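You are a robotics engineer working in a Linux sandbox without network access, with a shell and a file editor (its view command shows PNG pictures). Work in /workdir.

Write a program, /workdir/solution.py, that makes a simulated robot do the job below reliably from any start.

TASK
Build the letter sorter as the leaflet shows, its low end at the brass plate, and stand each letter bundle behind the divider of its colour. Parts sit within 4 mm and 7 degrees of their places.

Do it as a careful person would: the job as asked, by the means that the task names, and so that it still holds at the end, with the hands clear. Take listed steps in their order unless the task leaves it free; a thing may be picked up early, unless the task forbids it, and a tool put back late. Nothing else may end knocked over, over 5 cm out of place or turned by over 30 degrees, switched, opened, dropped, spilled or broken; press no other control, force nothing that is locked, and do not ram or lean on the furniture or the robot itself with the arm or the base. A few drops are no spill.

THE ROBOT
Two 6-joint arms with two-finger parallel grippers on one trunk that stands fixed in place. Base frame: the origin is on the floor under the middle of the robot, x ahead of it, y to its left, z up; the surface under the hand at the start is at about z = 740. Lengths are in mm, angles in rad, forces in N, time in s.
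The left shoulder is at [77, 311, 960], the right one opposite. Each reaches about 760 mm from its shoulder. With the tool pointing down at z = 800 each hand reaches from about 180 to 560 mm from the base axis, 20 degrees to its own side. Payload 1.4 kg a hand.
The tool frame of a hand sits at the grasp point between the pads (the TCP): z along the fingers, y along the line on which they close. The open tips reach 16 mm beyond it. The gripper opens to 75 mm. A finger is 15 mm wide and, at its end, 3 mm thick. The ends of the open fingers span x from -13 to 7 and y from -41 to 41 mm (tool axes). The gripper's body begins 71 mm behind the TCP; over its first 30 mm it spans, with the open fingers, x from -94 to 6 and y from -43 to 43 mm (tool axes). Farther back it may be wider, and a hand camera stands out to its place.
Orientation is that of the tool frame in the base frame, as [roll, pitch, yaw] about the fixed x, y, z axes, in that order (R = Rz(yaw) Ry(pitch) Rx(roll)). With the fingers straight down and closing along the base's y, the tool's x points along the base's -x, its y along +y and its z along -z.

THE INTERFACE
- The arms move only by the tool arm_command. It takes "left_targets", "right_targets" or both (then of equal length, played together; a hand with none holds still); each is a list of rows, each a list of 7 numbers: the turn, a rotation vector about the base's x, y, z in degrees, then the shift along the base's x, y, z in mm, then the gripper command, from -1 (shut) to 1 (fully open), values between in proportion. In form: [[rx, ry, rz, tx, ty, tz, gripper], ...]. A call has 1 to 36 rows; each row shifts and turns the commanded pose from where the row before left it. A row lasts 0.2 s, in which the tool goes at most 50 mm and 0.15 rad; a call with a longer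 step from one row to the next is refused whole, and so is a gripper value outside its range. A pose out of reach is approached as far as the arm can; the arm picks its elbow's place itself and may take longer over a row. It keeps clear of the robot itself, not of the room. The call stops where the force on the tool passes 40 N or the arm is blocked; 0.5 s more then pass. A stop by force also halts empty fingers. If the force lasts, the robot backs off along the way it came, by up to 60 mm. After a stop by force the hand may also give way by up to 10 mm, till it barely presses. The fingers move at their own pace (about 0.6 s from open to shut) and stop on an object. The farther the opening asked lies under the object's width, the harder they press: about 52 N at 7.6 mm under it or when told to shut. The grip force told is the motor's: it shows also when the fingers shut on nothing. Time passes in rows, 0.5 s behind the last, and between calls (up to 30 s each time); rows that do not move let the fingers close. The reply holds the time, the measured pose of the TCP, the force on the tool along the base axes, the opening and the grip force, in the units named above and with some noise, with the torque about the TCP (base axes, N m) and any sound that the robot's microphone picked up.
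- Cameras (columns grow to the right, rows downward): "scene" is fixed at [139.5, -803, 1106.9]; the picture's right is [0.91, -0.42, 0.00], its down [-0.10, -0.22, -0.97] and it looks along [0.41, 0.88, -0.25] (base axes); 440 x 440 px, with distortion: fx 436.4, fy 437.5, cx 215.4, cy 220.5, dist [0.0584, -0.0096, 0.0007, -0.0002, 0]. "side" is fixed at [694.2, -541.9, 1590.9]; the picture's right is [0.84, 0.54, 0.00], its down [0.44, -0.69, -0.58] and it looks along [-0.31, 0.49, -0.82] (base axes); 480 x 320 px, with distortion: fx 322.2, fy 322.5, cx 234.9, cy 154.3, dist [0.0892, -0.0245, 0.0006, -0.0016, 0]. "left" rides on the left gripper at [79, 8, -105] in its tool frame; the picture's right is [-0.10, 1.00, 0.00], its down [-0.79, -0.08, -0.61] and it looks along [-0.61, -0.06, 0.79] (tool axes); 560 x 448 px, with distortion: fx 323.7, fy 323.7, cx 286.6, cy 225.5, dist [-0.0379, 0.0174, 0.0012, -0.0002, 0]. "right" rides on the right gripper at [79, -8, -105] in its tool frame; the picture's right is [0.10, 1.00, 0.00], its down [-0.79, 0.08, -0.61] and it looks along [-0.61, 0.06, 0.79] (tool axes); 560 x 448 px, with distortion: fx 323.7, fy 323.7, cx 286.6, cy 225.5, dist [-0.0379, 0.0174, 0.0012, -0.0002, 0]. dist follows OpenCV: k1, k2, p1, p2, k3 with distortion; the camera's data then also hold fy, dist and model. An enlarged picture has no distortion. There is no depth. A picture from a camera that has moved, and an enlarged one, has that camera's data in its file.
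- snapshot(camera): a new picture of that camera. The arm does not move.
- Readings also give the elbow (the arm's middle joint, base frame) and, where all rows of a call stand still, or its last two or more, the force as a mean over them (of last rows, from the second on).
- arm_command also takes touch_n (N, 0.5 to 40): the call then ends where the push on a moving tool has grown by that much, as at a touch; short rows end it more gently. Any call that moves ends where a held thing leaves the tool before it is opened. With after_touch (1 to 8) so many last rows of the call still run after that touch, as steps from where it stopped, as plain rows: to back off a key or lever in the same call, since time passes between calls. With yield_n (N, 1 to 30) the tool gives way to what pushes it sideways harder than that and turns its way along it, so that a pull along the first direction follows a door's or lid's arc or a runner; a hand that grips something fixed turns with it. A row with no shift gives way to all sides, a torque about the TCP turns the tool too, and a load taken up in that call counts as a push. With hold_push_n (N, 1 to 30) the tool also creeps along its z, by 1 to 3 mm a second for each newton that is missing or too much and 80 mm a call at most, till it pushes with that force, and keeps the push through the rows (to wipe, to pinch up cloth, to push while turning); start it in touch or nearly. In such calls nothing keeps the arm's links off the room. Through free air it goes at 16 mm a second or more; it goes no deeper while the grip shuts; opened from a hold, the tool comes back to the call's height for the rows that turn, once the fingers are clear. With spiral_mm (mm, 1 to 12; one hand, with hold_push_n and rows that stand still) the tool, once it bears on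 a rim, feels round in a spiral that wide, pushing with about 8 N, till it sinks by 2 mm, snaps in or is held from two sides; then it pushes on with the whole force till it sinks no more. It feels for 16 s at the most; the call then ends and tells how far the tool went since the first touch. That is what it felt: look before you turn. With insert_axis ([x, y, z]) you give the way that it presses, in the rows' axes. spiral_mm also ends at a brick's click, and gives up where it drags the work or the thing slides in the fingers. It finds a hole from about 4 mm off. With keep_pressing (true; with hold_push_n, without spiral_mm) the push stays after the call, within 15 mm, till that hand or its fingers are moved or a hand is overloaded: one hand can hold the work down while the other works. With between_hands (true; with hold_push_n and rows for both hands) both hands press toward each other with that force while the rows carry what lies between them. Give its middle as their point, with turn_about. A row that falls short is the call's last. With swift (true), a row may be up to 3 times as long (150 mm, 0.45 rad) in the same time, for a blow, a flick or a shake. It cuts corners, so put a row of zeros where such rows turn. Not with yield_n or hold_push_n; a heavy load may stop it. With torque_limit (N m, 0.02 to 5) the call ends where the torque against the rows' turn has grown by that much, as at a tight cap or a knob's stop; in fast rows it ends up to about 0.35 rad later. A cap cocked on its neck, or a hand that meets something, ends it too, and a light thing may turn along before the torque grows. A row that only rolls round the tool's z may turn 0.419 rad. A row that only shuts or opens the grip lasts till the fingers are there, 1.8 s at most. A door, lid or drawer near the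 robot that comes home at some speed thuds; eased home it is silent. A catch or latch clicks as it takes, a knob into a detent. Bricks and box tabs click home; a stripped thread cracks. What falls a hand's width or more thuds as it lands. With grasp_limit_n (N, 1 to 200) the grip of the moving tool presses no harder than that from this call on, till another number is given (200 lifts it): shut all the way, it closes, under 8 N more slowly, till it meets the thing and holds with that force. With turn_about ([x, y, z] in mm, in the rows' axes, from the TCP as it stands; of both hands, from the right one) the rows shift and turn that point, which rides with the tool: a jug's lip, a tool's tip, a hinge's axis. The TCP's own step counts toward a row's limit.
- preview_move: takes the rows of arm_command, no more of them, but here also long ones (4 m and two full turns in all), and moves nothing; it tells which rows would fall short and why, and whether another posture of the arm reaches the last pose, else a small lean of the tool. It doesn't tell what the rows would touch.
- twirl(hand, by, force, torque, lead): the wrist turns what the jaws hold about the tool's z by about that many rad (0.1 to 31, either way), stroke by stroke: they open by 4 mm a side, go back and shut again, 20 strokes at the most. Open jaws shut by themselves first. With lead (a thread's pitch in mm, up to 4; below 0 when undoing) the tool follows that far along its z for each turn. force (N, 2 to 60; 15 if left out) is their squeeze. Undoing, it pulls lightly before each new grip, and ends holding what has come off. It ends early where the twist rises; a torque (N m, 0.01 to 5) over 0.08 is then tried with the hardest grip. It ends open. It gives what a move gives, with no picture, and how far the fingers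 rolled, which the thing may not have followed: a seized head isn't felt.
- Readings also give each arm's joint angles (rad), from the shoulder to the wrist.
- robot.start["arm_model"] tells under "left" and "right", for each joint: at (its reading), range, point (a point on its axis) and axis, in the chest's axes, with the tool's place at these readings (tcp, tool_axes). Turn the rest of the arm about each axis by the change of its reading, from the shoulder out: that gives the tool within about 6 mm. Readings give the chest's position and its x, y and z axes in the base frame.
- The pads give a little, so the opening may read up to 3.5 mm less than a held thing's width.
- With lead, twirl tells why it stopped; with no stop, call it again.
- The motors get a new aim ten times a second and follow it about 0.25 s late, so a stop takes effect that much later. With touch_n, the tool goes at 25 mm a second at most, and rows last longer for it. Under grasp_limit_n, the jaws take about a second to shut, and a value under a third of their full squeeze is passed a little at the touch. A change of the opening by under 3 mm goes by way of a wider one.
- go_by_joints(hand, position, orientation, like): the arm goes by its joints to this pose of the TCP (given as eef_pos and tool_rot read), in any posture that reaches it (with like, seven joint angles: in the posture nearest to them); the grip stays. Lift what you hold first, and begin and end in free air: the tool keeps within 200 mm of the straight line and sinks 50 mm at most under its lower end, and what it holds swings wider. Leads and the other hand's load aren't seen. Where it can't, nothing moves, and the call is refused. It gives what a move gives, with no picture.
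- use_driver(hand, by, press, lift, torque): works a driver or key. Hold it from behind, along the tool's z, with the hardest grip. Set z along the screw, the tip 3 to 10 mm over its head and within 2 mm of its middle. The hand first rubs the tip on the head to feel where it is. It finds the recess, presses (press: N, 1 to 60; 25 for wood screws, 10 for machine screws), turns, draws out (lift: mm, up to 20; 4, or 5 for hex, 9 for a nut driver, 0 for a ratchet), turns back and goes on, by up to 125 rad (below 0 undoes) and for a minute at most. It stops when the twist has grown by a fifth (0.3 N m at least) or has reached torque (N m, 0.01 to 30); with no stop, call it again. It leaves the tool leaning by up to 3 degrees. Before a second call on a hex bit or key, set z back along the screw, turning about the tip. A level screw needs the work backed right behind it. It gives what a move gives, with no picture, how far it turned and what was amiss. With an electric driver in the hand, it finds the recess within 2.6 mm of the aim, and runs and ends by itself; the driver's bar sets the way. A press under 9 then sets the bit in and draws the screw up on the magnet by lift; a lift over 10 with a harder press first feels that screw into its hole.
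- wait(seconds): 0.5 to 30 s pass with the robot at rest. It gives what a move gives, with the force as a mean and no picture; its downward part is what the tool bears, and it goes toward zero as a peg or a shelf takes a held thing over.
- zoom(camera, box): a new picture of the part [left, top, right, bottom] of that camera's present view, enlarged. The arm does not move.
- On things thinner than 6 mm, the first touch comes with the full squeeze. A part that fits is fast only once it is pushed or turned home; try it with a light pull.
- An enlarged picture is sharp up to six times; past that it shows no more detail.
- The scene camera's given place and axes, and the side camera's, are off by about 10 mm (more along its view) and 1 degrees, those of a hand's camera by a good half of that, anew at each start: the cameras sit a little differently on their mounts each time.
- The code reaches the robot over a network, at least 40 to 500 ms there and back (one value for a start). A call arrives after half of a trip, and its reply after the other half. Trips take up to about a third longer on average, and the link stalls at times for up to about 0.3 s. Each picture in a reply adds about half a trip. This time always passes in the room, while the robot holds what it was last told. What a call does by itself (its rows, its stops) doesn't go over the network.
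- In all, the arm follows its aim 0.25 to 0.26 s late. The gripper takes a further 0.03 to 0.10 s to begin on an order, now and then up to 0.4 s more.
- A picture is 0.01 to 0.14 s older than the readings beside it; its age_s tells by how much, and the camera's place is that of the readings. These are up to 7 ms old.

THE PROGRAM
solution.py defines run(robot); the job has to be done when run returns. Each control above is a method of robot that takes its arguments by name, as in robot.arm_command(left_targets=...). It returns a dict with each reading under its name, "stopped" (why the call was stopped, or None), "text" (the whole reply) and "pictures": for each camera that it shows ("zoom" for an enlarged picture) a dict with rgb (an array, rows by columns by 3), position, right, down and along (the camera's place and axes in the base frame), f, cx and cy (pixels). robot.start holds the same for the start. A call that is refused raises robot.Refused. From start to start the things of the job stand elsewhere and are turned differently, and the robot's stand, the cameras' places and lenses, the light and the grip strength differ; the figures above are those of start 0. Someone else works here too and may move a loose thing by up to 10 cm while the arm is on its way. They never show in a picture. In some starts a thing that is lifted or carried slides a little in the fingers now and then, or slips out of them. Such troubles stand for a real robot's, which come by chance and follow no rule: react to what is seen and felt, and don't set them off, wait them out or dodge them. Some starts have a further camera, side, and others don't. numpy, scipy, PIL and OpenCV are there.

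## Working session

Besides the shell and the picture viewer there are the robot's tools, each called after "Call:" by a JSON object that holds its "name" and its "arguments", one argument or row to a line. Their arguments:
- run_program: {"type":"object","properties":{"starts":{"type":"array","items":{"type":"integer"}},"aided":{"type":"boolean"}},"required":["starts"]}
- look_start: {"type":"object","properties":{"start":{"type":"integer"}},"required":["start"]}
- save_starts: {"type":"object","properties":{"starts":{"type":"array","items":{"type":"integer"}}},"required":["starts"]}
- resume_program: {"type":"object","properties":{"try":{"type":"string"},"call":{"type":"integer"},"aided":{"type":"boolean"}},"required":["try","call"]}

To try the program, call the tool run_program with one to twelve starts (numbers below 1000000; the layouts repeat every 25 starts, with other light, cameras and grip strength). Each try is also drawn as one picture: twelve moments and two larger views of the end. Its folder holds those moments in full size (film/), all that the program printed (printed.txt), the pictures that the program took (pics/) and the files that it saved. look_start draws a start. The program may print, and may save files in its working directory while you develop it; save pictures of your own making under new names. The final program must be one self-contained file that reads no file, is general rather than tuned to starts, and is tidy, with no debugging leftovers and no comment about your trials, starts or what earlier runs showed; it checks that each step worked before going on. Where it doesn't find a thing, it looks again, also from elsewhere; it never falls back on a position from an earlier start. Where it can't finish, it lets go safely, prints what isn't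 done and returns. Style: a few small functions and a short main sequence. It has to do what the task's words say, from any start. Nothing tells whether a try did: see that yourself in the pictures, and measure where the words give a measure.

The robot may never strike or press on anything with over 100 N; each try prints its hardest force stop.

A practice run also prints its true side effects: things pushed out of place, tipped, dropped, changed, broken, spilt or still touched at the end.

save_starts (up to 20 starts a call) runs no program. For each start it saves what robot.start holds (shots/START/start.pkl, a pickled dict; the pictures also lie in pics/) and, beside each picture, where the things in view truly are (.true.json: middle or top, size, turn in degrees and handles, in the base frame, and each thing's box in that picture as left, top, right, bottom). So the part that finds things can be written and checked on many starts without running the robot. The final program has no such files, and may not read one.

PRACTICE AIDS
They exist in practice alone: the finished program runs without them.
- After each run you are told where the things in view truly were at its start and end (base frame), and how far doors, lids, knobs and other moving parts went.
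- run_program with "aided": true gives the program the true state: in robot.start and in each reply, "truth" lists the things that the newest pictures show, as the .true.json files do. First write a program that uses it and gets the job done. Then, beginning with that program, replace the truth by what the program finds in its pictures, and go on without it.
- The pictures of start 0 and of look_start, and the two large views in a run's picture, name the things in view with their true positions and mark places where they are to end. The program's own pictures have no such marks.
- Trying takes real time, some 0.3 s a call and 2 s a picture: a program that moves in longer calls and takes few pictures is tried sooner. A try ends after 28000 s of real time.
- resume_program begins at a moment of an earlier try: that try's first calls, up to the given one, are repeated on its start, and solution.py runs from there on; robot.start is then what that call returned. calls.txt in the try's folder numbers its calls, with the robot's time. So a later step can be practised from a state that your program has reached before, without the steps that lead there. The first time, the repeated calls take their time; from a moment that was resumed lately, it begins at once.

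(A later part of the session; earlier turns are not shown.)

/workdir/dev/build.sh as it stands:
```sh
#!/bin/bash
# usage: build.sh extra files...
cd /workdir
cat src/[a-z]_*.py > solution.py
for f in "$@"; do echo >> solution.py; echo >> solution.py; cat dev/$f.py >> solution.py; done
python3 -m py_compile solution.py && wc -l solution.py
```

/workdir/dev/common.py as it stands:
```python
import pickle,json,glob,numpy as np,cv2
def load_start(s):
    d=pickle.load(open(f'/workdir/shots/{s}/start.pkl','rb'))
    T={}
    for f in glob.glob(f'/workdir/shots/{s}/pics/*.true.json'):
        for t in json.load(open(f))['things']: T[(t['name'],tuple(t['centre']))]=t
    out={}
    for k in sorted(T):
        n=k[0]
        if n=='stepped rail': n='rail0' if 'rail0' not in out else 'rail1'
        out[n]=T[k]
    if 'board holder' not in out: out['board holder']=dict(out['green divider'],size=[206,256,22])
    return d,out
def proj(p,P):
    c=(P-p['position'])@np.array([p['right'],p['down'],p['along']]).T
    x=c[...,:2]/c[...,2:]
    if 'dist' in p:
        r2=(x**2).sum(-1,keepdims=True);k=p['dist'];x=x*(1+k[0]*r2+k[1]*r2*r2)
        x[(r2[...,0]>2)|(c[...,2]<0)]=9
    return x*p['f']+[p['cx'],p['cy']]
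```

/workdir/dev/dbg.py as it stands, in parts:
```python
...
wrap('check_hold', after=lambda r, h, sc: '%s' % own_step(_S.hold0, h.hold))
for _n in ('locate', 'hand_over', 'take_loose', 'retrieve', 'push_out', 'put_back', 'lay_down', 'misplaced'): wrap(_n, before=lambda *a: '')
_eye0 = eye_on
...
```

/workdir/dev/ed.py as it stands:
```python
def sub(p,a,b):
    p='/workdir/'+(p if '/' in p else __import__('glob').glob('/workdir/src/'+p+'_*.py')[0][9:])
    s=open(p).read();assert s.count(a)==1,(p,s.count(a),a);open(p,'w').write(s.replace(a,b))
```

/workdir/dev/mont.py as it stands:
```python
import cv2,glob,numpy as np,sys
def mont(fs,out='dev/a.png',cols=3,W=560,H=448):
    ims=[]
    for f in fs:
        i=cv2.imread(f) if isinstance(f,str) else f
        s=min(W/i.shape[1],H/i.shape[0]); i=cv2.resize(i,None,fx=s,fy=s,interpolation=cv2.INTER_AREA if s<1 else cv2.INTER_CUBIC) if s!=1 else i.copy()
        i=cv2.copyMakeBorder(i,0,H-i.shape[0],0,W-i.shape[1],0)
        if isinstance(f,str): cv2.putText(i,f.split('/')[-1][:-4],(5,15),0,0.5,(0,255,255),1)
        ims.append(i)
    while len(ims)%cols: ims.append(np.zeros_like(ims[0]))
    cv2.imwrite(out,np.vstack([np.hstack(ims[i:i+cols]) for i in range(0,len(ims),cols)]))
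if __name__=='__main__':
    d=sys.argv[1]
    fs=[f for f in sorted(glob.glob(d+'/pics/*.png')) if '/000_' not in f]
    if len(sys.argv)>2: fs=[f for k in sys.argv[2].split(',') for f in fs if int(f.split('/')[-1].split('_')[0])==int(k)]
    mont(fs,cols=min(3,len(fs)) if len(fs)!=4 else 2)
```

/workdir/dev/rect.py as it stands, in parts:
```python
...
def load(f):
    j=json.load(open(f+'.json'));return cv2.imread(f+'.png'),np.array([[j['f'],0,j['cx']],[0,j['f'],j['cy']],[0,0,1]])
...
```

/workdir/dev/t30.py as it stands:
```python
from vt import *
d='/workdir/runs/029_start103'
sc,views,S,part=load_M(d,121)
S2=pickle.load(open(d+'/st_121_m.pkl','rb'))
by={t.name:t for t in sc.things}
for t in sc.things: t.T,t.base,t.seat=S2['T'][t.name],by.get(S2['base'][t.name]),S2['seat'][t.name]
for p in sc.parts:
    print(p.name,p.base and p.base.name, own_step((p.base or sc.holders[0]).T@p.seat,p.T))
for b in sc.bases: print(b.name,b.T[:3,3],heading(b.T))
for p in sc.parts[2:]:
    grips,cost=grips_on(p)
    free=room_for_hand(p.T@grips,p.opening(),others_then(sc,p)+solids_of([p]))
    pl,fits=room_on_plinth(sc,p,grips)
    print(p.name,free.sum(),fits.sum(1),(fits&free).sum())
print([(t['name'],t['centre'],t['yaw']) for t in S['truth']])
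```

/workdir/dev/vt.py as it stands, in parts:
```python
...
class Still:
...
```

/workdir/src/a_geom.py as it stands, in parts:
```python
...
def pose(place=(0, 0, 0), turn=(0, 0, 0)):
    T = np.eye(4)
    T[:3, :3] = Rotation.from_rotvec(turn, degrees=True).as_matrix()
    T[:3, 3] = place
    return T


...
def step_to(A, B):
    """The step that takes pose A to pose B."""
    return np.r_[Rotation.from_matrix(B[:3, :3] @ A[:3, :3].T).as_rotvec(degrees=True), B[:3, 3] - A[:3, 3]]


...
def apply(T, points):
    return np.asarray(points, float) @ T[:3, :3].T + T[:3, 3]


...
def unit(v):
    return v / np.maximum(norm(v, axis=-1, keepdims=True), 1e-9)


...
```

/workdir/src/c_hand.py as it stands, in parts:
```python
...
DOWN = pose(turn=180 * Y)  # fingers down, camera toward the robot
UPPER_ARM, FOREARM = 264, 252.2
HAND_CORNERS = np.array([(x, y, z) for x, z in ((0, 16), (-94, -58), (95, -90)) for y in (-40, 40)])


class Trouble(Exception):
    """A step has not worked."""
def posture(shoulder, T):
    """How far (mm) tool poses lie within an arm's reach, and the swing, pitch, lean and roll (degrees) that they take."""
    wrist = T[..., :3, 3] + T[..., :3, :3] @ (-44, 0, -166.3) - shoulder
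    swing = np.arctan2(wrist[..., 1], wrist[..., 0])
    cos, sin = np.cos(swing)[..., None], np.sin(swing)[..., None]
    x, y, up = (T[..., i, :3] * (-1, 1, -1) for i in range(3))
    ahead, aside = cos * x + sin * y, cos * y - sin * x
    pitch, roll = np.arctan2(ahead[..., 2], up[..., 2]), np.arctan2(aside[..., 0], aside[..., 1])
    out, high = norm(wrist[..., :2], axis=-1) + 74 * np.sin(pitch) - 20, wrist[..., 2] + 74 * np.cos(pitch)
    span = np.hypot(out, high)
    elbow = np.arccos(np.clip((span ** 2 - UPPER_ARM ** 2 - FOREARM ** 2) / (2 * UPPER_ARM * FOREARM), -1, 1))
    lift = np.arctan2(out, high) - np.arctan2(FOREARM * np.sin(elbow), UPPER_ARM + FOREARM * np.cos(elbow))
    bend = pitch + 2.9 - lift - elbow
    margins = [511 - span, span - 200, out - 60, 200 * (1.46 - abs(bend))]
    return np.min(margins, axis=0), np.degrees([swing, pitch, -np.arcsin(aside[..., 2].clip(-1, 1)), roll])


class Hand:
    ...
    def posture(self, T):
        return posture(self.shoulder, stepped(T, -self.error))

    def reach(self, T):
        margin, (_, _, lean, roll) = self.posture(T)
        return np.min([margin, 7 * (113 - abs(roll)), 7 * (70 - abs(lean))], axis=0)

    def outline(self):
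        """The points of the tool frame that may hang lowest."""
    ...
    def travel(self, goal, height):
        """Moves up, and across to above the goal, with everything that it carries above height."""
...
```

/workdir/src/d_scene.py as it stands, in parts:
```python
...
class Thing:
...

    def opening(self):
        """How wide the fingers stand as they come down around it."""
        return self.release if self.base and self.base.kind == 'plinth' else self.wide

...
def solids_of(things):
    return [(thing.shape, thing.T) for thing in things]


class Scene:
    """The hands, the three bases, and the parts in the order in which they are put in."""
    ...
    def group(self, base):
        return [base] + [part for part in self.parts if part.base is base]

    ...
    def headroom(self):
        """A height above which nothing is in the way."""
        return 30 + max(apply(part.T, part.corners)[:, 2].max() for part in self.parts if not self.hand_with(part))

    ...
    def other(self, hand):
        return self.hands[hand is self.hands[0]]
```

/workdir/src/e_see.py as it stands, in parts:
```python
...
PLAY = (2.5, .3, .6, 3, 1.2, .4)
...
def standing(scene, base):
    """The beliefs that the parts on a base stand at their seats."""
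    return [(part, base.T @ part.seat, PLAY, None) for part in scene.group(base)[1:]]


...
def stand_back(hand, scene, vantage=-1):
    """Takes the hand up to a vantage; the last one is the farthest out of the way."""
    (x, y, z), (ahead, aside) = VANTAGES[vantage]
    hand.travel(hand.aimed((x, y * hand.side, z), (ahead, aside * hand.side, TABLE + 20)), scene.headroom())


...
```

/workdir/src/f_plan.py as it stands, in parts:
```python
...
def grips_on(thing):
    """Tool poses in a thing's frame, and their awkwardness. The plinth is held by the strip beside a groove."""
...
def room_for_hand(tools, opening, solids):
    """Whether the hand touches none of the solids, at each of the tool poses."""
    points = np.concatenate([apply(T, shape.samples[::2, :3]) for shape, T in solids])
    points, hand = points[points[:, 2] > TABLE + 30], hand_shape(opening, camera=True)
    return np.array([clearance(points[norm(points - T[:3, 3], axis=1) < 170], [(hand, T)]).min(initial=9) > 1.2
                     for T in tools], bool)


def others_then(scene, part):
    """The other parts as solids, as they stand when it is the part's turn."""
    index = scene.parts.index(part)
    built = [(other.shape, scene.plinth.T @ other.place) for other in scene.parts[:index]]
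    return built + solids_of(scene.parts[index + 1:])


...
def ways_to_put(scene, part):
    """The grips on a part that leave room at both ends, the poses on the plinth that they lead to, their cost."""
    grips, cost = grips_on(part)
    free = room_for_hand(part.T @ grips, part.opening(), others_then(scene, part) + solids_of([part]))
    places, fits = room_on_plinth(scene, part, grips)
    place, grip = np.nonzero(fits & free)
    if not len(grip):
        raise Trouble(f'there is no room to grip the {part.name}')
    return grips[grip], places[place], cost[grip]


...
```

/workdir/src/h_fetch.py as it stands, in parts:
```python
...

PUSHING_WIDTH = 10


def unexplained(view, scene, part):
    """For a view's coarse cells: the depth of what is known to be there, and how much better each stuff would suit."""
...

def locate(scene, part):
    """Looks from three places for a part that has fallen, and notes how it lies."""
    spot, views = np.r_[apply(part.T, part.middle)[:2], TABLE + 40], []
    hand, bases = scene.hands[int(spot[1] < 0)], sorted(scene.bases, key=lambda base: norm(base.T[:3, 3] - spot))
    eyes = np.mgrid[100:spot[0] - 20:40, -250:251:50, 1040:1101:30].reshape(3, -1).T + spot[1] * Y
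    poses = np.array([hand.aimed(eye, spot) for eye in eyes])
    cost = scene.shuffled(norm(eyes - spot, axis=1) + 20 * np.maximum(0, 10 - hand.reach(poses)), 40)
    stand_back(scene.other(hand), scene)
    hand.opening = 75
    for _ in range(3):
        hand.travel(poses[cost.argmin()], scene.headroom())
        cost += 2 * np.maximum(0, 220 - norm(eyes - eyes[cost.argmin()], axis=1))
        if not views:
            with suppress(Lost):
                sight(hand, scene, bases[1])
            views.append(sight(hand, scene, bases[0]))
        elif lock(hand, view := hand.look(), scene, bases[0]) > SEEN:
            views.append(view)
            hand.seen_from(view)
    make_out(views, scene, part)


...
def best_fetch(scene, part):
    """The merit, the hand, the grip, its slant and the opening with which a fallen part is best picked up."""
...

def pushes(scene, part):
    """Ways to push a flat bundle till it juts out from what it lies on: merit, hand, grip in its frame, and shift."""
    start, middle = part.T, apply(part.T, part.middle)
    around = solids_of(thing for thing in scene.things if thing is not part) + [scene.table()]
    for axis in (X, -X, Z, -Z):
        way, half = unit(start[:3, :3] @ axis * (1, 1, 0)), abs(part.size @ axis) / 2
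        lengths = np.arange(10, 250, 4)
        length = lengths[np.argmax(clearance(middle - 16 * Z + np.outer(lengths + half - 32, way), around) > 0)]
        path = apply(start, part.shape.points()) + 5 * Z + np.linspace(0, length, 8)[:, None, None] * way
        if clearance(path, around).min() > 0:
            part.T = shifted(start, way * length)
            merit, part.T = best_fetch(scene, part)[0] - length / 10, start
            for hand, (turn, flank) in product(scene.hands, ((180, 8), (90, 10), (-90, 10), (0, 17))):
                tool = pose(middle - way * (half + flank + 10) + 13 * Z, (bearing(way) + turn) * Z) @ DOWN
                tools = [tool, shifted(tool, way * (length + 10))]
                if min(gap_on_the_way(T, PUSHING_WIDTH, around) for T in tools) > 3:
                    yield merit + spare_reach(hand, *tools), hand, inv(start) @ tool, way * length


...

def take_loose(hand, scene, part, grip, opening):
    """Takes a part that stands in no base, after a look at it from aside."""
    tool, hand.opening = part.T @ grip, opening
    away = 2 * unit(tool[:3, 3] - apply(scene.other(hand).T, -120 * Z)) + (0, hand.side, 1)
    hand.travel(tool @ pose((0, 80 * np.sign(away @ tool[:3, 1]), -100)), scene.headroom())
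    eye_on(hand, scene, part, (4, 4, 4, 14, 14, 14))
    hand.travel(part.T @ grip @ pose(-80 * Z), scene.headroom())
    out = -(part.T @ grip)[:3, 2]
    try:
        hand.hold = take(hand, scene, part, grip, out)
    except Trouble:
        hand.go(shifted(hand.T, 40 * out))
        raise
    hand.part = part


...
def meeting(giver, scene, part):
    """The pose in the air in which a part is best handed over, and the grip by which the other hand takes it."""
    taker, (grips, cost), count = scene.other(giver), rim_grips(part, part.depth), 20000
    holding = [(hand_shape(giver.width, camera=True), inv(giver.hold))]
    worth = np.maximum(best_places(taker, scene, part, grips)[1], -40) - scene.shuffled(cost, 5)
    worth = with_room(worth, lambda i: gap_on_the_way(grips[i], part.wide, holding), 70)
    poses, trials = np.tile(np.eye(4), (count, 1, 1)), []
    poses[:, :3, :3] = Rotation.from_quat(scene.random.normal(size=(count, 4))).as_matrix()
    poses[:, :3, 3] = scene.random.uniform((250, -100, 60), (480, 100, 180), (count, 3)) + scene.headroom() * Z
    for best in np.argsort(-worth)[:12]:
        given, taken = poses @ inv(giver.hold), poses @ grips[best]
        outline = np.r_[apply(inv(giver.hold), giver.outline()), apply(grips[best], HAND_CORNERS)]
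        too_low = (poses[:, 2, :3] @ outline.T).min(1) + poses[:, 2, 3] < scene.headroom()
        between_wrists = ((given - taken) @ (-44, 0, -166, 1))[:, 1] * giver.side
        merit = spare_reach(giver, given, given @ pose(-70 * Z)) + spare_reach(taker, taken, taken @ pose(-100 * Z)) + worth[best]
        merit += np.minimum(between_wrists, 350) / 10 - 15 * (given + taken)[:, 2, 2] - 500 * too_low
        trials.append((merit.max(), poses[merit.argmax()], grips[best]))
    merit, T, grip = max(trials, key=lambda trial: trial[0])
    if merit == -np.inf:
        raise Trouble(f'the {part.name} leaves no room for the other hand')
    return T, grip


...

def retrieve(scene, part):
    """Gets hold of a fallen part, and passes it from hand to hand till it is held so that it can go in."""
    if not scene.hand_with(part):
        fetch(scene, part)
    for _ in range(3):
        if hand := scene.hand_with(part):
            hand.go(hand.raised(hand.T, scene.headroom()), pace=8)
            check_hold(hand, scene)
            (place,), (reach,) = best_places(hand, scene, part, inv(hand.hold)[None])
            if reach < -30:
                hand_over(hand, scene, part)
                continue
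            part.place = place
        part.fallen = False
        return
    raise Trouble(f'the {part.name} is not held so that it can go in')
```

```bash
cd /workdir/dev; cat > t32.py <<'E'
from vt import *
d='/workdir/runs/029_start109'
for n in (438,445,453):
    S=pickle.load(open(d+'/st_%03d_e.pkl'%n,'rb'))
    sc=Scene(Still(109));by={t.name:t for t in sc.things}
    for t in sc.things: t.T,t.base,t.seat=S['T'][t.name],by.get(S['base'][t.name]),S['seat'][t.name]
    for h in sc.hands:
        H=S['hands'][h.name];h.read,h.mount,h.hold,h.part=H['read'],H['mount'],H['hold'],by.get(H['part']);h.error=step_to(h.read,H['T'])
    part=by['blue bundle'];hand=sc.hands[1]
    g=pose((56,0,76));g[:3,:3]=np.c_[(1,0,0),(0,-1,0),(0,0,-1)]
    tool=part.T@g
    away = 2 * unit(tool[:3, 3] - apply(sc.other(hand).T, -120 * Z)) + (0, hand.side, 1)
    goal=tool @ pose((0, 80 * np.sign(away @ tool[:3, 1]), -100))
    print(n,'tool',hand.posture(tool),'aside',hand.posture(goal),'80',hand.posture(tool@pose(-80*Z)))
    def fol(poses,pace):
        for T in poses: print('   ',T[:3,3],*hand.posture(T))
        raise Trouble()
    hand.follow=fol
    try: hand.travel(goal,sc.headroom())
    except Trouble: pass
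E
python3 t32.py; grep -h TEXT ../runs/029_start109/log.txt | cut -c1-250
```

```text
438 tool (78.10903515075586, array([ 21.22, -58.71,  63.58,  27.1 ])) aside (-82.03651104944711, array([ -5.36,  14.72,  76.18, 103.68])) 80 (27.168794085128624, array([  0.63, -10.04,  76.43,  78.22]))
    [ 343.08 -330.   1060.15] 10.138928403550462 [  0.33 -14.99  -0.86  -3.56]
    [ 343.08 -330.   1060.15] 10.138928403550462 [  0.33 -14.99  -0.86  -3.56]
    [ 336.78 -324.87 1061.88] 2.331111376833661 [  0.58 -13.3    1.63   0.77]
    [ 329.79 -319.69 1063.22] 4.9686920436057935 [  0.88 -14.18   4.08   5.1 ]
    [ 323.08 -314.57 1064.51] 4.003248320194208 [  1.06 -14.14   6.73   9.49]
    [ 316.24 -309.46 1065.53] 5.290907247779764 [  1.15 -14.67   9.54  13.95]
    [ 309.03 -304.39 1065.94] 12.446248833778473 [  1.1  -16.73  12.57  18.53]
    [ 302.38 -299.35 1066.71] 12.138916887408024 [  0.9  -16.8   15.8   23.21]
    [ 295.76 -294.35 1067.36] 11.922912778761496 [  0.54 -16.86  19.22  28.04]
    [ 289.18 -289.37 1067.88] 11.676075743406455 [  0.01 -16.84  22.86  33.04]
    [ 282.64 -284.42 1068.29] 11.241768650012673 [ -0.73 -16.69  26.72  38.27]
    [ 276.17 -279.48 1068.58] 10.415294204932835 [ -1.69 -16.33  30.81  43.79]
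    [ 269.76 -274.57 1068.75] 8.924995247207423 [ -2.89 -15.63  35.14  49.67]
    [ 263.02 -269.74 1067.61] 12.304274918141767 [ -4.87 -16.01  40.43  56.55]
    [ 256.42 -264.94 1066.2 ] 12.937159378781748 [ -7.32 -15.28  46.2   64.45]
    [ 248.21 -260.61 1092.74] 6.859754052828393 [-15.56 -17.36  59.63  80.92]
    [ 243.76 -255.3  1088.28] -19.38153633498496 [-13.45  -7.63  58.7   85.65]
    [ 238.98 -249.99 1094.18] -46.26980501700832 [-12.22   0.43  58.96  90.5 ]
    [ 234.91 -244.29 1096.72] -69.12971166834257 [-8.54  7.54 56.28 88.47]
    [ 230.4  -238.6  1100.48] -86.92009648857338 [-5.86 13.07 55.04 86.79]
    [ 226.34 -232.54 1091.51] -93.04624416502487 [-1.88 18.06 52.29 80.05]
    [ 221.19 -226.85 1084.86] -92.03019429942687 [ 0.07 20.25 52.09 77.3 ]
    [ 215.54 -221.34 1080.57] -87.36738358903891 [ 1.37 20.29 52.76 75.69]
    [ 209.76 -215.85 1076.23] -79.40438353387287 [ 2.79 18.87 53.32 73.33]
    [ 203.39 -210.73 1077.33] -71.31978183732058 [ 3.04 15.72 55.42 73.9 ]
    [ 197.03 -205.62 1078.47] -61.3207739962133 [ 3.45 11.69 57.37 73.64]
    [ 190.68 -200.52 1079.62] -48.83761111293317 [ 4.06  6.57 59.1  72.32]
    [ 184.34 -195.43 1080.76] -33.176830896754424 [ 4.98  0.15 60.49 69.7 ]
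    [ 178.02 -190.35 1081.86] -13.644120648707592 [ 6.32 -7.79 61.34 65.53]
445 tool (125.42237573862394, array([ 24.84, -56.91,  75.8 ,  36.77])) aside (-53.614411865404854, array([  7.6 ,  34.2 ,  80.68, 129.04])) 80 (20.89776676010855, array([ 11.79,   7.95,  82.23, 102.51]))
    [ 342.28 -328.   1059.25] 10.833083168381474 [  0.89 -14.96  -1.29  -4.05]
    [ 342.28 -328.   1059.25] 10.833083168381608 [  0.89 -14.96  -1.29  -4.05]
    [ 340.12 -321.56 1058.6 ] 2.605391054756545 [  1.33 -12.7    1.48   0.89]
    [ 337.27 -315.1  1057.59] 4.812982100785446 [  1.84 -12.97   4.16   5.81]
    [ 334.57 -308.67 1056.46] 5.3432199429109595 [  2.26 -12.77   6.98  10.78]
    [ 331.47 -302.27 1054.78] 12.198695250462821 [  2.63 -14.08   9.89  15.81]
    [ 328.8  -295.91 1053.26] 13.264729078382187 [  2.88 -13.88  12.96  20.92]
    [ 326.15 -289.57 1051.6 ] 14.52101289442318 [  3.04 -13.67  16.16  26.12]
    [ 323.53 -283.27 1049.8 ] 15.903351388458287 [  3.11 -13.41  19.47  31.42]
    [ 321.45 -276.93 1048.76] 9.461298693076348 [  3.19 -11.13  22.69  36.72]
    [ 318.91 -270.65 1046.81] 10.941803571771613 [  3.08 -10.7   26.17  42.26]
    [ 316.41 -264.39 1044.74] 12.311408335384222 [  2.86 -10.13  29.77  47.97]
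    [ 313.97 -258.14 1042.55] 13.456486808494583 [ 2.54 -9.36 33.47 53.9 ]
    [ 311.59 -251.89 1040.25] 14.241149476182935 [ 2.12 -8.33 37.26 60.07]
    [ 309.28 -245.65 1037.86] 14.500713102617091 [ 1.61 -6.98 41.12 66.53]
    [ 307.04 -239.39 1035.37] 14.032710180631192 [ 1.03 -5.21 45.04 73.36]
    [ 304.87 -233.12 1035.37] 10.547416351478844 [ 0.41 -2.94 48.97 80.62]
    [ 302.16 -227.04 1044.34] 8.399855205577023 [-1.1  -2.4  54.41 90.09]
    [ 298.28 -221.46 1074.76] 8.095559718934453 [ -5.67  -4.27  65.67 108.3 ]
    [ 296.36 -215.17 1084.14] -17.020927242704165 [ -7.1    4.94  71.36 125.49]
    [ 296.36 -207.99 1066.28] -39.995092953409504 [ -3.22  13.88  66.42 122.08]
    [ 296.08 -200.81 1050.42] -56.09644320720584 [ -0.18  21.49  63.62 118.76]
    [ 294.66 -194.09 1047.8 ] -69.23982369297872 [  0.67  27.46  64.85 123.41]
    [ 292.99 -187.47 1046.84] -80.56989215185051 [  1.17  33.05  66.77 129.63]
    [ 291.5  -180.71 1045.64] -89.59400343155677 [  2.39  37.01  67.63 130.42]
    [ 290.45 -173.62 1043.84] -92.80151724699772 [  4.99  37.07  66.34 118.74]
    [ 289.2  -166.59 1038.36] -88.08293398605484 [  7.32  35.84  65.38 106.87]
    [ 287.4  -159.89 1033.83] -76.36759283652256 [  8.69  33.31  66.01 100.67]
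    [ 285.09 -153.51 1033.28] -60.27559444661708 [  9.2   29.53  68.42 100.09]
    [ 282.81 -147.14 1032.67] -38.86162617080582 [ 9.84 24.02 70.66 97.79]
    [ 280.54 -140.77 1031.07] -9.469269145383219 [10.64 16.24 72.58 93.21]
453 tool (23.820903608600588, array([ 31.64, -99.81,  72.18, -91.84])) aside (-330.60544719430123, array([  9.98, 126.24,  84.94, 133.65])) 80 (-164.91278716650353, array([  15.6 , -152.94,   86.64, -145.39]))
    [ 342.28 -330.5  1059.35] 9.245118816181463 [  0.32 -14.58  -0.95  -3.28]
    [ 342.28 -330.5  1059.35] 9.245118816181241 [  0.32 -14.58  -0.95  -3.28]
    [ 337.7  -323.92 1062.2 ] 2.93626552064552 [  0.64 -13.53   1.82   0.65]
    [ 332.58 -317.34 1064.64] 4.948405690999147 [  0.94 -14.49   4.65   4.61]
    [ 327.2  -310.84 1066.63] 11.09144910383506 [  1.11 -16.43   7.71   8.71]
    [ 322.4  -304.42 1068.75] 9.413456081061922 [  1.1  -16.32  11.07  12.95]
    [ 317.65 -298.07 1070.74] 7.749745474295233 [  0.95 -16.13  14.66  17.38]
    [ 312.46 -291.8  1071.99] 13.631091006631335 [  0.56 -17.75  18.68  22.12]
    [ 307.89 -285.58 1073.68] 11.398538049097917 [  0.07 -17.16  22.82  27.09]
    [ 303.44 -279.39 1075.27] 8.576874904491838 [ -0.57 -16.25  27.18  32.4 ]
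    [ 298.68 -273.31 1075.85] 12.121400935515503 [ -1.61 -16.72  32.22  38.4 ]
    [ 294.12 -267.27 1076.12] 13.910675307291953 [ -2.89 -16.43  37.61  45.1 ]
    [ 289.82 -261.24 1076.08] 13.186734510444786 [ -4.34 -15.09  43.28  52.73]
    [ 286.13 -255.1  1076.95] 2.7197529462704484 [ -5.36 -10.93  48.23  60.99]
    [ 283.31 -248.73 1083.03] -24.54847487026033 [-5.25 -3.02 51.26 68.82]
    [ 280.58 -242.28 1092.87] -55.98809814801014 [-4.95  5.45 53.89 77.1 ]
    [ 277.91 -235.73 1103.81] -89.32831917256499 [-4.48 14.48 56.12 85.82]
    [ 275.29 -229.09 1115.59] -123.97307834457862 [-3.86 23.98 57.93 94.89]
    [ 272.7  -222.36 1127.96] -159.1103430927891 [ -3.08  33.85  59.34 104.24]
    [ 273.16 -214.07 1113.51] -193.6663709635453 [ 2.59 50.83 53.51 83.79]
    [ 270.3  -207.16 1117.25] -210.06680453896092 [ 3.63 59.44 54.78 83.7 ]
    [ 267.03 -200.41 1121.17] -220.62659853551958 [ 4.33 66.38 56.63 84.13]
    [ 263.82 -193.59 1124.57] -224.62028630557836 [ 5.15 73.2  58.01 73.94]
    [ 259.97 -187.13 1127.01] -226.9372223849139 [ 5.38 76.2  60.99 77.92]
    [ 256.15 -180.66 1125.36] -226.91018107902642 [ 5.65 79.37 63.97 82.02]
    [ 252.45 -174.11 1143.91] -223.90584652929465 [ 5.96 76.47 66.27 66.27]
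    [ 248.63 -167.65 1144.04] -216.9309608786639 [ 6.32 75.31 69.35 65.39]
    [ 244.85 -161.17 1144.71] -207.23178712046303 [ 6.79 72.57 72.39 62.97]
    [ 241.09 -154.67 1145.86] -192.3477302794316 [ 7.37 67.38 75.31 58.09]
    [ 237.36 -148.14 1147.41] -167.83814298514903 [ 8.11 58.23 77.94 49.24]
    [ 233.66 -141.59 1149.28] -126.8656214438436 [ 9.01 43.12 79.91 34.41]
    [ 229.97 -135.01 1151.42] -66.08315003267369 [10.12 21.93 80.64 13.46]
211  487   TEXT left hand out of reach, approached as far as the arm can: row 9 (row 9: the arm would meet the other arm; short by 26.0 mm and 0.105 rad) [[0.3, -0.36, 0.0, 1.99, 1.0, 1.44, -0.1], [1.02, 0.71, 0.0, 0.87, 1.07, 1.97, -0.3]]
213  497   TEXT left hand out of reach, approached as far as the arm can: row 4 (row 4: the arm would meet the other arm; short by 14.0 mm and 0.07 rad) [[0.3, -0.4, 0.0, 1.99, 1.04, 1.42, -0.12], [1.02, 0.71, 0.0, 0.87, 1.07, 1.97, -0.3]]
405 1002      TEXT right hand out of reach, approached as far as the arm can: row 21 (row 21: joint 4 at its end (1 is at the shoulder); short by 1.0 mm and 0.052 rad) [[0.36, 0.58, 0.0, 1.76, -1.35, 0.35, 1.35], [-0.23, -0.13, 0.0, 1.6, 1.54, 0.16, 
409 1006     TEXT right hand out of reach, approached as far as the arm can: row 3 (row 3: joint 4 at its end (1 is at the shoulder); short by 4.0 mm and 0.052 rad) [[0.36, 0.58, 0.0, 1.76, -1.35, 0.35, 1.35], [-0.23, -0.12, 0.0, 1.6, 1.53, 0.17, -1.
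413 1011     TEXT right hand out of reach, approached as far as the arm can: row 5 (row 5: joint 4 at its end (1 is at the shoulder); short by 5.0 mm and 0.07 rad) [[0.36, 0.58, 0.0, 1.76, -1.35, 0.35, 1.35], [-0.24, -0.13, 0.0, 1.63, 1.53, 0.15, -1.
417 1016     TEXT right hand out of reach, approached as far as the arm can: row 5 (row 5: joint 4 at its end (1 is at the shoulder); short by 4.0 mm and 0.087 rad) [[0.36, 0.58, 0.0, 1.76, -1.35, 0.35, 1.35], [-0.23, -0.11, 0.0, 1.63, 1.54, 0.13, -1
421 1021     TEXT right hand out of reach, approached as far as the arm can: row 4 (row 4: joint 5 at its end (1 is at the shoulder); short by 10.0 mm and 0.087 rad) [[0.36, 0.58, 0.0, 1.76, -1.35, 0.35, 1.35], [-0.22, -0.4, 0.0, 2.43, -1.14, 0.04, 0
422 1022     TEXT right hand out of reach, approached as far as the arm can: row 2 (row 2: joint 4 at its end (1 is at the shoulder); short by 6.0 mm and 0.122 rad) [[0.36, 0.58, 0.0, 1.76, -1.35, 0.35, 1.35], [-0.2, -0.35, 0.0, 2.48, -1.48, 0.13, 0.
423 1023     TEXT right hand out of reach, approached as far as the arm can: row 1 (row 1: joint 4 at its end (1 is at the shoulder); short by 3.0 mm and 0.052 rad) [[0.36, 0.58, 0.0, 1.76, -1.35, 0.35, 1.35], [-0.18, -0.35, 0.0, 2.5, -1.55, 0.17, 0.
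424 1024     TEXT right hand out of reach, approached as far as the arm can: row 2 (row 2: joint 4 at its end (1 is at the shoulder); short by 5.0 mm and 0.087 rad) [[0.36, 0.58, 0.0, 1.76, -1.35, 0.35, 1.35], [-0.14, -0.37, 0.0, 2.53, -1.53, 0.24, 0
432 1046      TEXT right hand out of reach, approached as far as the arm can: row 1 (row 1: joint 4 at its end (1 is at the shoulder); short by 8.0 mm and 0.122 rad) [[0.3, -0.48, 0.0, 2.55, -0.68, 0.52, 0.56], [-0.13, -0.31, 0.0, 1.84, 1.52, 0.44, -
439 1065      TEXT right hand out of reach, approached as far as the arm can: row 21 (row 21: joint 4 at its end (1 is at the shoulder); short by 9.0 mm and 0.105 rad) [[0.52, -0.25, 0.0, 2.49, -1.09, 0.56, 0.5], [-0.22, -0.44, 0.0, 1.89, 1.52, 0.56,
447 1086      TEXT right hand out of reach, approached as far as the arm can: row 6 (row 6: joint 4, 6 at its end (1 is at the shoulder); short by 7.0 mm and 0.105 rad) [[0.3, -0.35, 0.0, 2.56, -0.83, 0.56, 0.19], [-0.06, -0.14, 0.0, 1.83, 1.52, 0.4,
454 1107      TEXT right hand out of reach, approached as far as the arm can: row 17 (row 17: joint 4 at its end (1 is at the shoulder); short by 12.0 mm and 0.105 rad) [[0.26, -0.41, 0.0, 2.55, -0.36, 0.52, 1.35], [-0.09, -0.15, 0.0, 1.66, 1.52, 0.6
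```

```bash
cd /workdir/runs; grep -c ' push_out$' */log.txt | grep -v ':0'; grep -h '!! push_out' */log.txt | cut -c10- | sed 's/^ *//' | sort | uniq -c; echo; grep -H '^DROP' */printed.txt | cut -c1-170
```

```text
024_start15/log.txt:4
024_start17/log.txt:4
024_start19/log.txt:8
029_start110/log.txt:11
029_start124/log.txt:11
     11 !! push_out the blue bundle lies where it cannot be gripped
      4 !! push_out the first rail lies where it cannot be gripped
      8 !! push_out the red bundle lies where it cannot be gripped
     11 !! push_out the red divider lies where it cannot be gripped
      4 !! push_out the second rail lies where it cannot be gripped

020_start14/printed.txt:DROP 216 [('green divider', array([437., 265., 831.]))] stopped in row 12 
020_start18/printed.txt:DROP 123 [('blue divider', array([362., 181., 830.]))] stopped in row 15 
026_start49/printed.txt:DROP 210 [('yellow divider', array([345., 196., 832.]))] stopped in row 12 
027_start50/printed.txt:DROP 184 [('second rail', array([502., 205., 835.]))] stopped in row 10 
027_start50/printed.txt:DROP 503 [('blue bundle', array([ 464., -274.,  847.]))] stopped in row 8 (
028_start93/printed.txt:DROP 64 [('first rail', array([375.,  40., 915.]))] stopped in row 13 
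```

```bash
cd /workdir; cat dev/ed.py; cp -r src dev/src_029; cat > dev/e30.py <<'E'
from ed import sub
import re
# room is judged with the parts upright in their slots
sub('f', '''    """The other parts as solids, as they stand when it is the part's turn."""
    index = scene.parts.index(part)
    built = [(other.shape, scene.plinth.T @ other.place) for other in scene.parts[:index]]
    return built + solids_of(scene.parts[index + 1:])
''', '''    """The other parts as solids, as they stand when it is the part's turn. One that leans in its slot will give way."""
    index = scene.parts.index(part)
    built = [(other.shape, scene.plinth.T @ other.place) for other in scene.parts[:index]]
    return built + [(other.shape, other.upright()) for other in scene.parts[index + 1:]]
''')
sub('f', '''    grips, cost = grips_on(part)
    free = room_for_hand(part.T @ grips, part.opening(), others_then(scene, part) + solids_of([part]))
''', '''    (grips, cost), T = grips_on(part), part.upright()
    free = room_for_hand(T @ grips, part.opening(), others_then(scene, part) + [(part.shape, T)])
''')
sub('d', '''    def opening(self):
''', '''    def upright(self):
        """Its pose without the play that it has in its base."""
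        return self.base.T @ self.seat if self.base else self.T

    def opening(self):
''')
sub('e', '''    return [(part, base.T @ part.seat, PLAY, None) for part in scene.group(base)[1:]]''', '''    return [(part, part.upright(), PLAY, None) for part in scene.group(base)[1:]]''')
# the wrist keeps off the trunk
sub('c', '''UPPER_ARM, FOREARM = 264, 252.2
''', '''UPPER_ARM, FOREARM = 264, 252.2
WRIST = np.array([-44, 0, -166.3, 1])  # in the tool frame
''')
sub('c', '''    wrist = T[..., :3, 3] + T[..., :3, :3] @ (-44, 0, -166.3) - shoulder
''', '''    wrist = (T @ WRIST)[..., :3] - shoulder
''')
sub('c', '''    def reach(self, T):
        margin, (_, _, lean, roll) = self.posture(T)
        return np.min([margin, 7 * (113 - abs(roll)), 7 * (70 - abs(lean))], axis=0)
''', '''    def reach(self, T):
        """How far tool poses lie within the arm's reach and the wrist's range, and keep the wrist off the trunk."""
        margin, (_, _, lean, roll) = self.posture(T)
        return np.min([margin, 7 * (113 - abs(roll)), 7 * (70 - abs(lean)), (T @ WRIST)[..., 0] - 145], axis=0)
''')
sub('h', '''((given - taken) @ (-44, 0, -166, 1))[:, 1]''', '''((given - taken) @ WRIST)[:, 1]''')
sub('h', '''    hand.travel(tool @ pose((0, 80 * np.sign(away @ tool[:3, 1]), -100)), scene.headroom())
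''', '''    asides = [tool @ pose((0, aside * np.sign(away @ tool[:3, 1]), -100)) for aside in (80, 55, 30, 0)]
    hand.travel(max(asides, key=lambda T: min(hand.reach(T), -10)), scene.headroom())
''')
s = open('/workdir/src/h_fetch.py').read()
a, b = s.index('def pushes('), s.index('def take_loose(')
s = s[:a] + s[b:]
s = s.replace('PUSHING_WIDTH = 10\n\n\n', '')
a, b = s.index('    for _ in range(3):\n        locate(scene, part)'), s.index('def retrieve(')
s = s[:a] + '''    locate(scene, part)
    if not part.base:
        merit, hand, grip, slant, opening = best_fetch(scene, part)
        if merit == -np.inf:
            raise Trouble(f'the {part.name} lies where it cannot be gripped')
        stand_back(scene.other(hand), scene)
        take_loose(hand, scene, part, grip @ slant, opening)
        hand.hold = slant @ hand.hold


''' + s[b:]
open('/workdir/src/h_fetch.py', 'w').write(s)
E
cd dev && python3 e30.py && sed -i "s/'retrieve', 'push_out', /'retrieve', /" dbg.py && cd .. && dev/build.sh dbg && head -12 src/h_fetch.py && cd dev && python3 t30.py | tail -11 | head -9
```

```text
def sub(p,a,b):
    p='/workdir/'+(p if '/' in p else __import__('glob').glob('/workdir/src/'+p+'_*.py')[0][9:])
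    s=open(p).read();assert s.count(a)==1,(p,s.count(a),a);open(p,'w').write(s.replace(a,b))
1788 solution.py


# ---------------------------------------------------------------- fetching a part that has fallen

def unexplained(view, scene, part):
    """For a view's coarse cells: the depth of what is known to be there, and how much better each stuff would suit."""
    (maps, rays), eye = view.coarse(), view.T[:3, 3]
    known = [thing for thing in scene.things if thing is not part]
    solids = solids_of(known) + [scene.table()] + [(shape, view.T @ T) for shape, T in view.riders]
    depths = np.array([first_hit(eye, rays, [solid]) for solid in solids])
    stuffs = [np.unique(thing.shape.samples[:, 12]).astype(int) for thing in known] + [[STUFF.index('table')]] * 2
    expected = np.array([maps[own].max(0) for own in stuffs])[depths.argmin(0), np.arange(len(rays))]
plinth [380.61 -16.71 740.  ] -177.60270491229946
black divider 16 [140 140] 32
blue divider 31 [79 79] 62
red divider 1 [79 79] 2
green divider 100 [133 133] 194
yellow divider 86 [79 79] 131
red bundle 90 [34 34] 68
blue bundle 78 [32 32] 58
green bundle 87 [34 34] 68
```

```bash
cd /workdir/dev; cat >> t30.py <<'E'
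for p in sc.parts[2:]: print(p.name,len(ways_to_put(sc,p)[0]))
E
python3 t30.py | tail -9; cd ..; dev/build.sh dbg
```

```text
black divider 88
blue divider 86
red divider 88
green divider 194
yellow divider 131
red bundle 68
blue bundle 58
green bundle 68
yellow bundle 20
1788 solution.py
```

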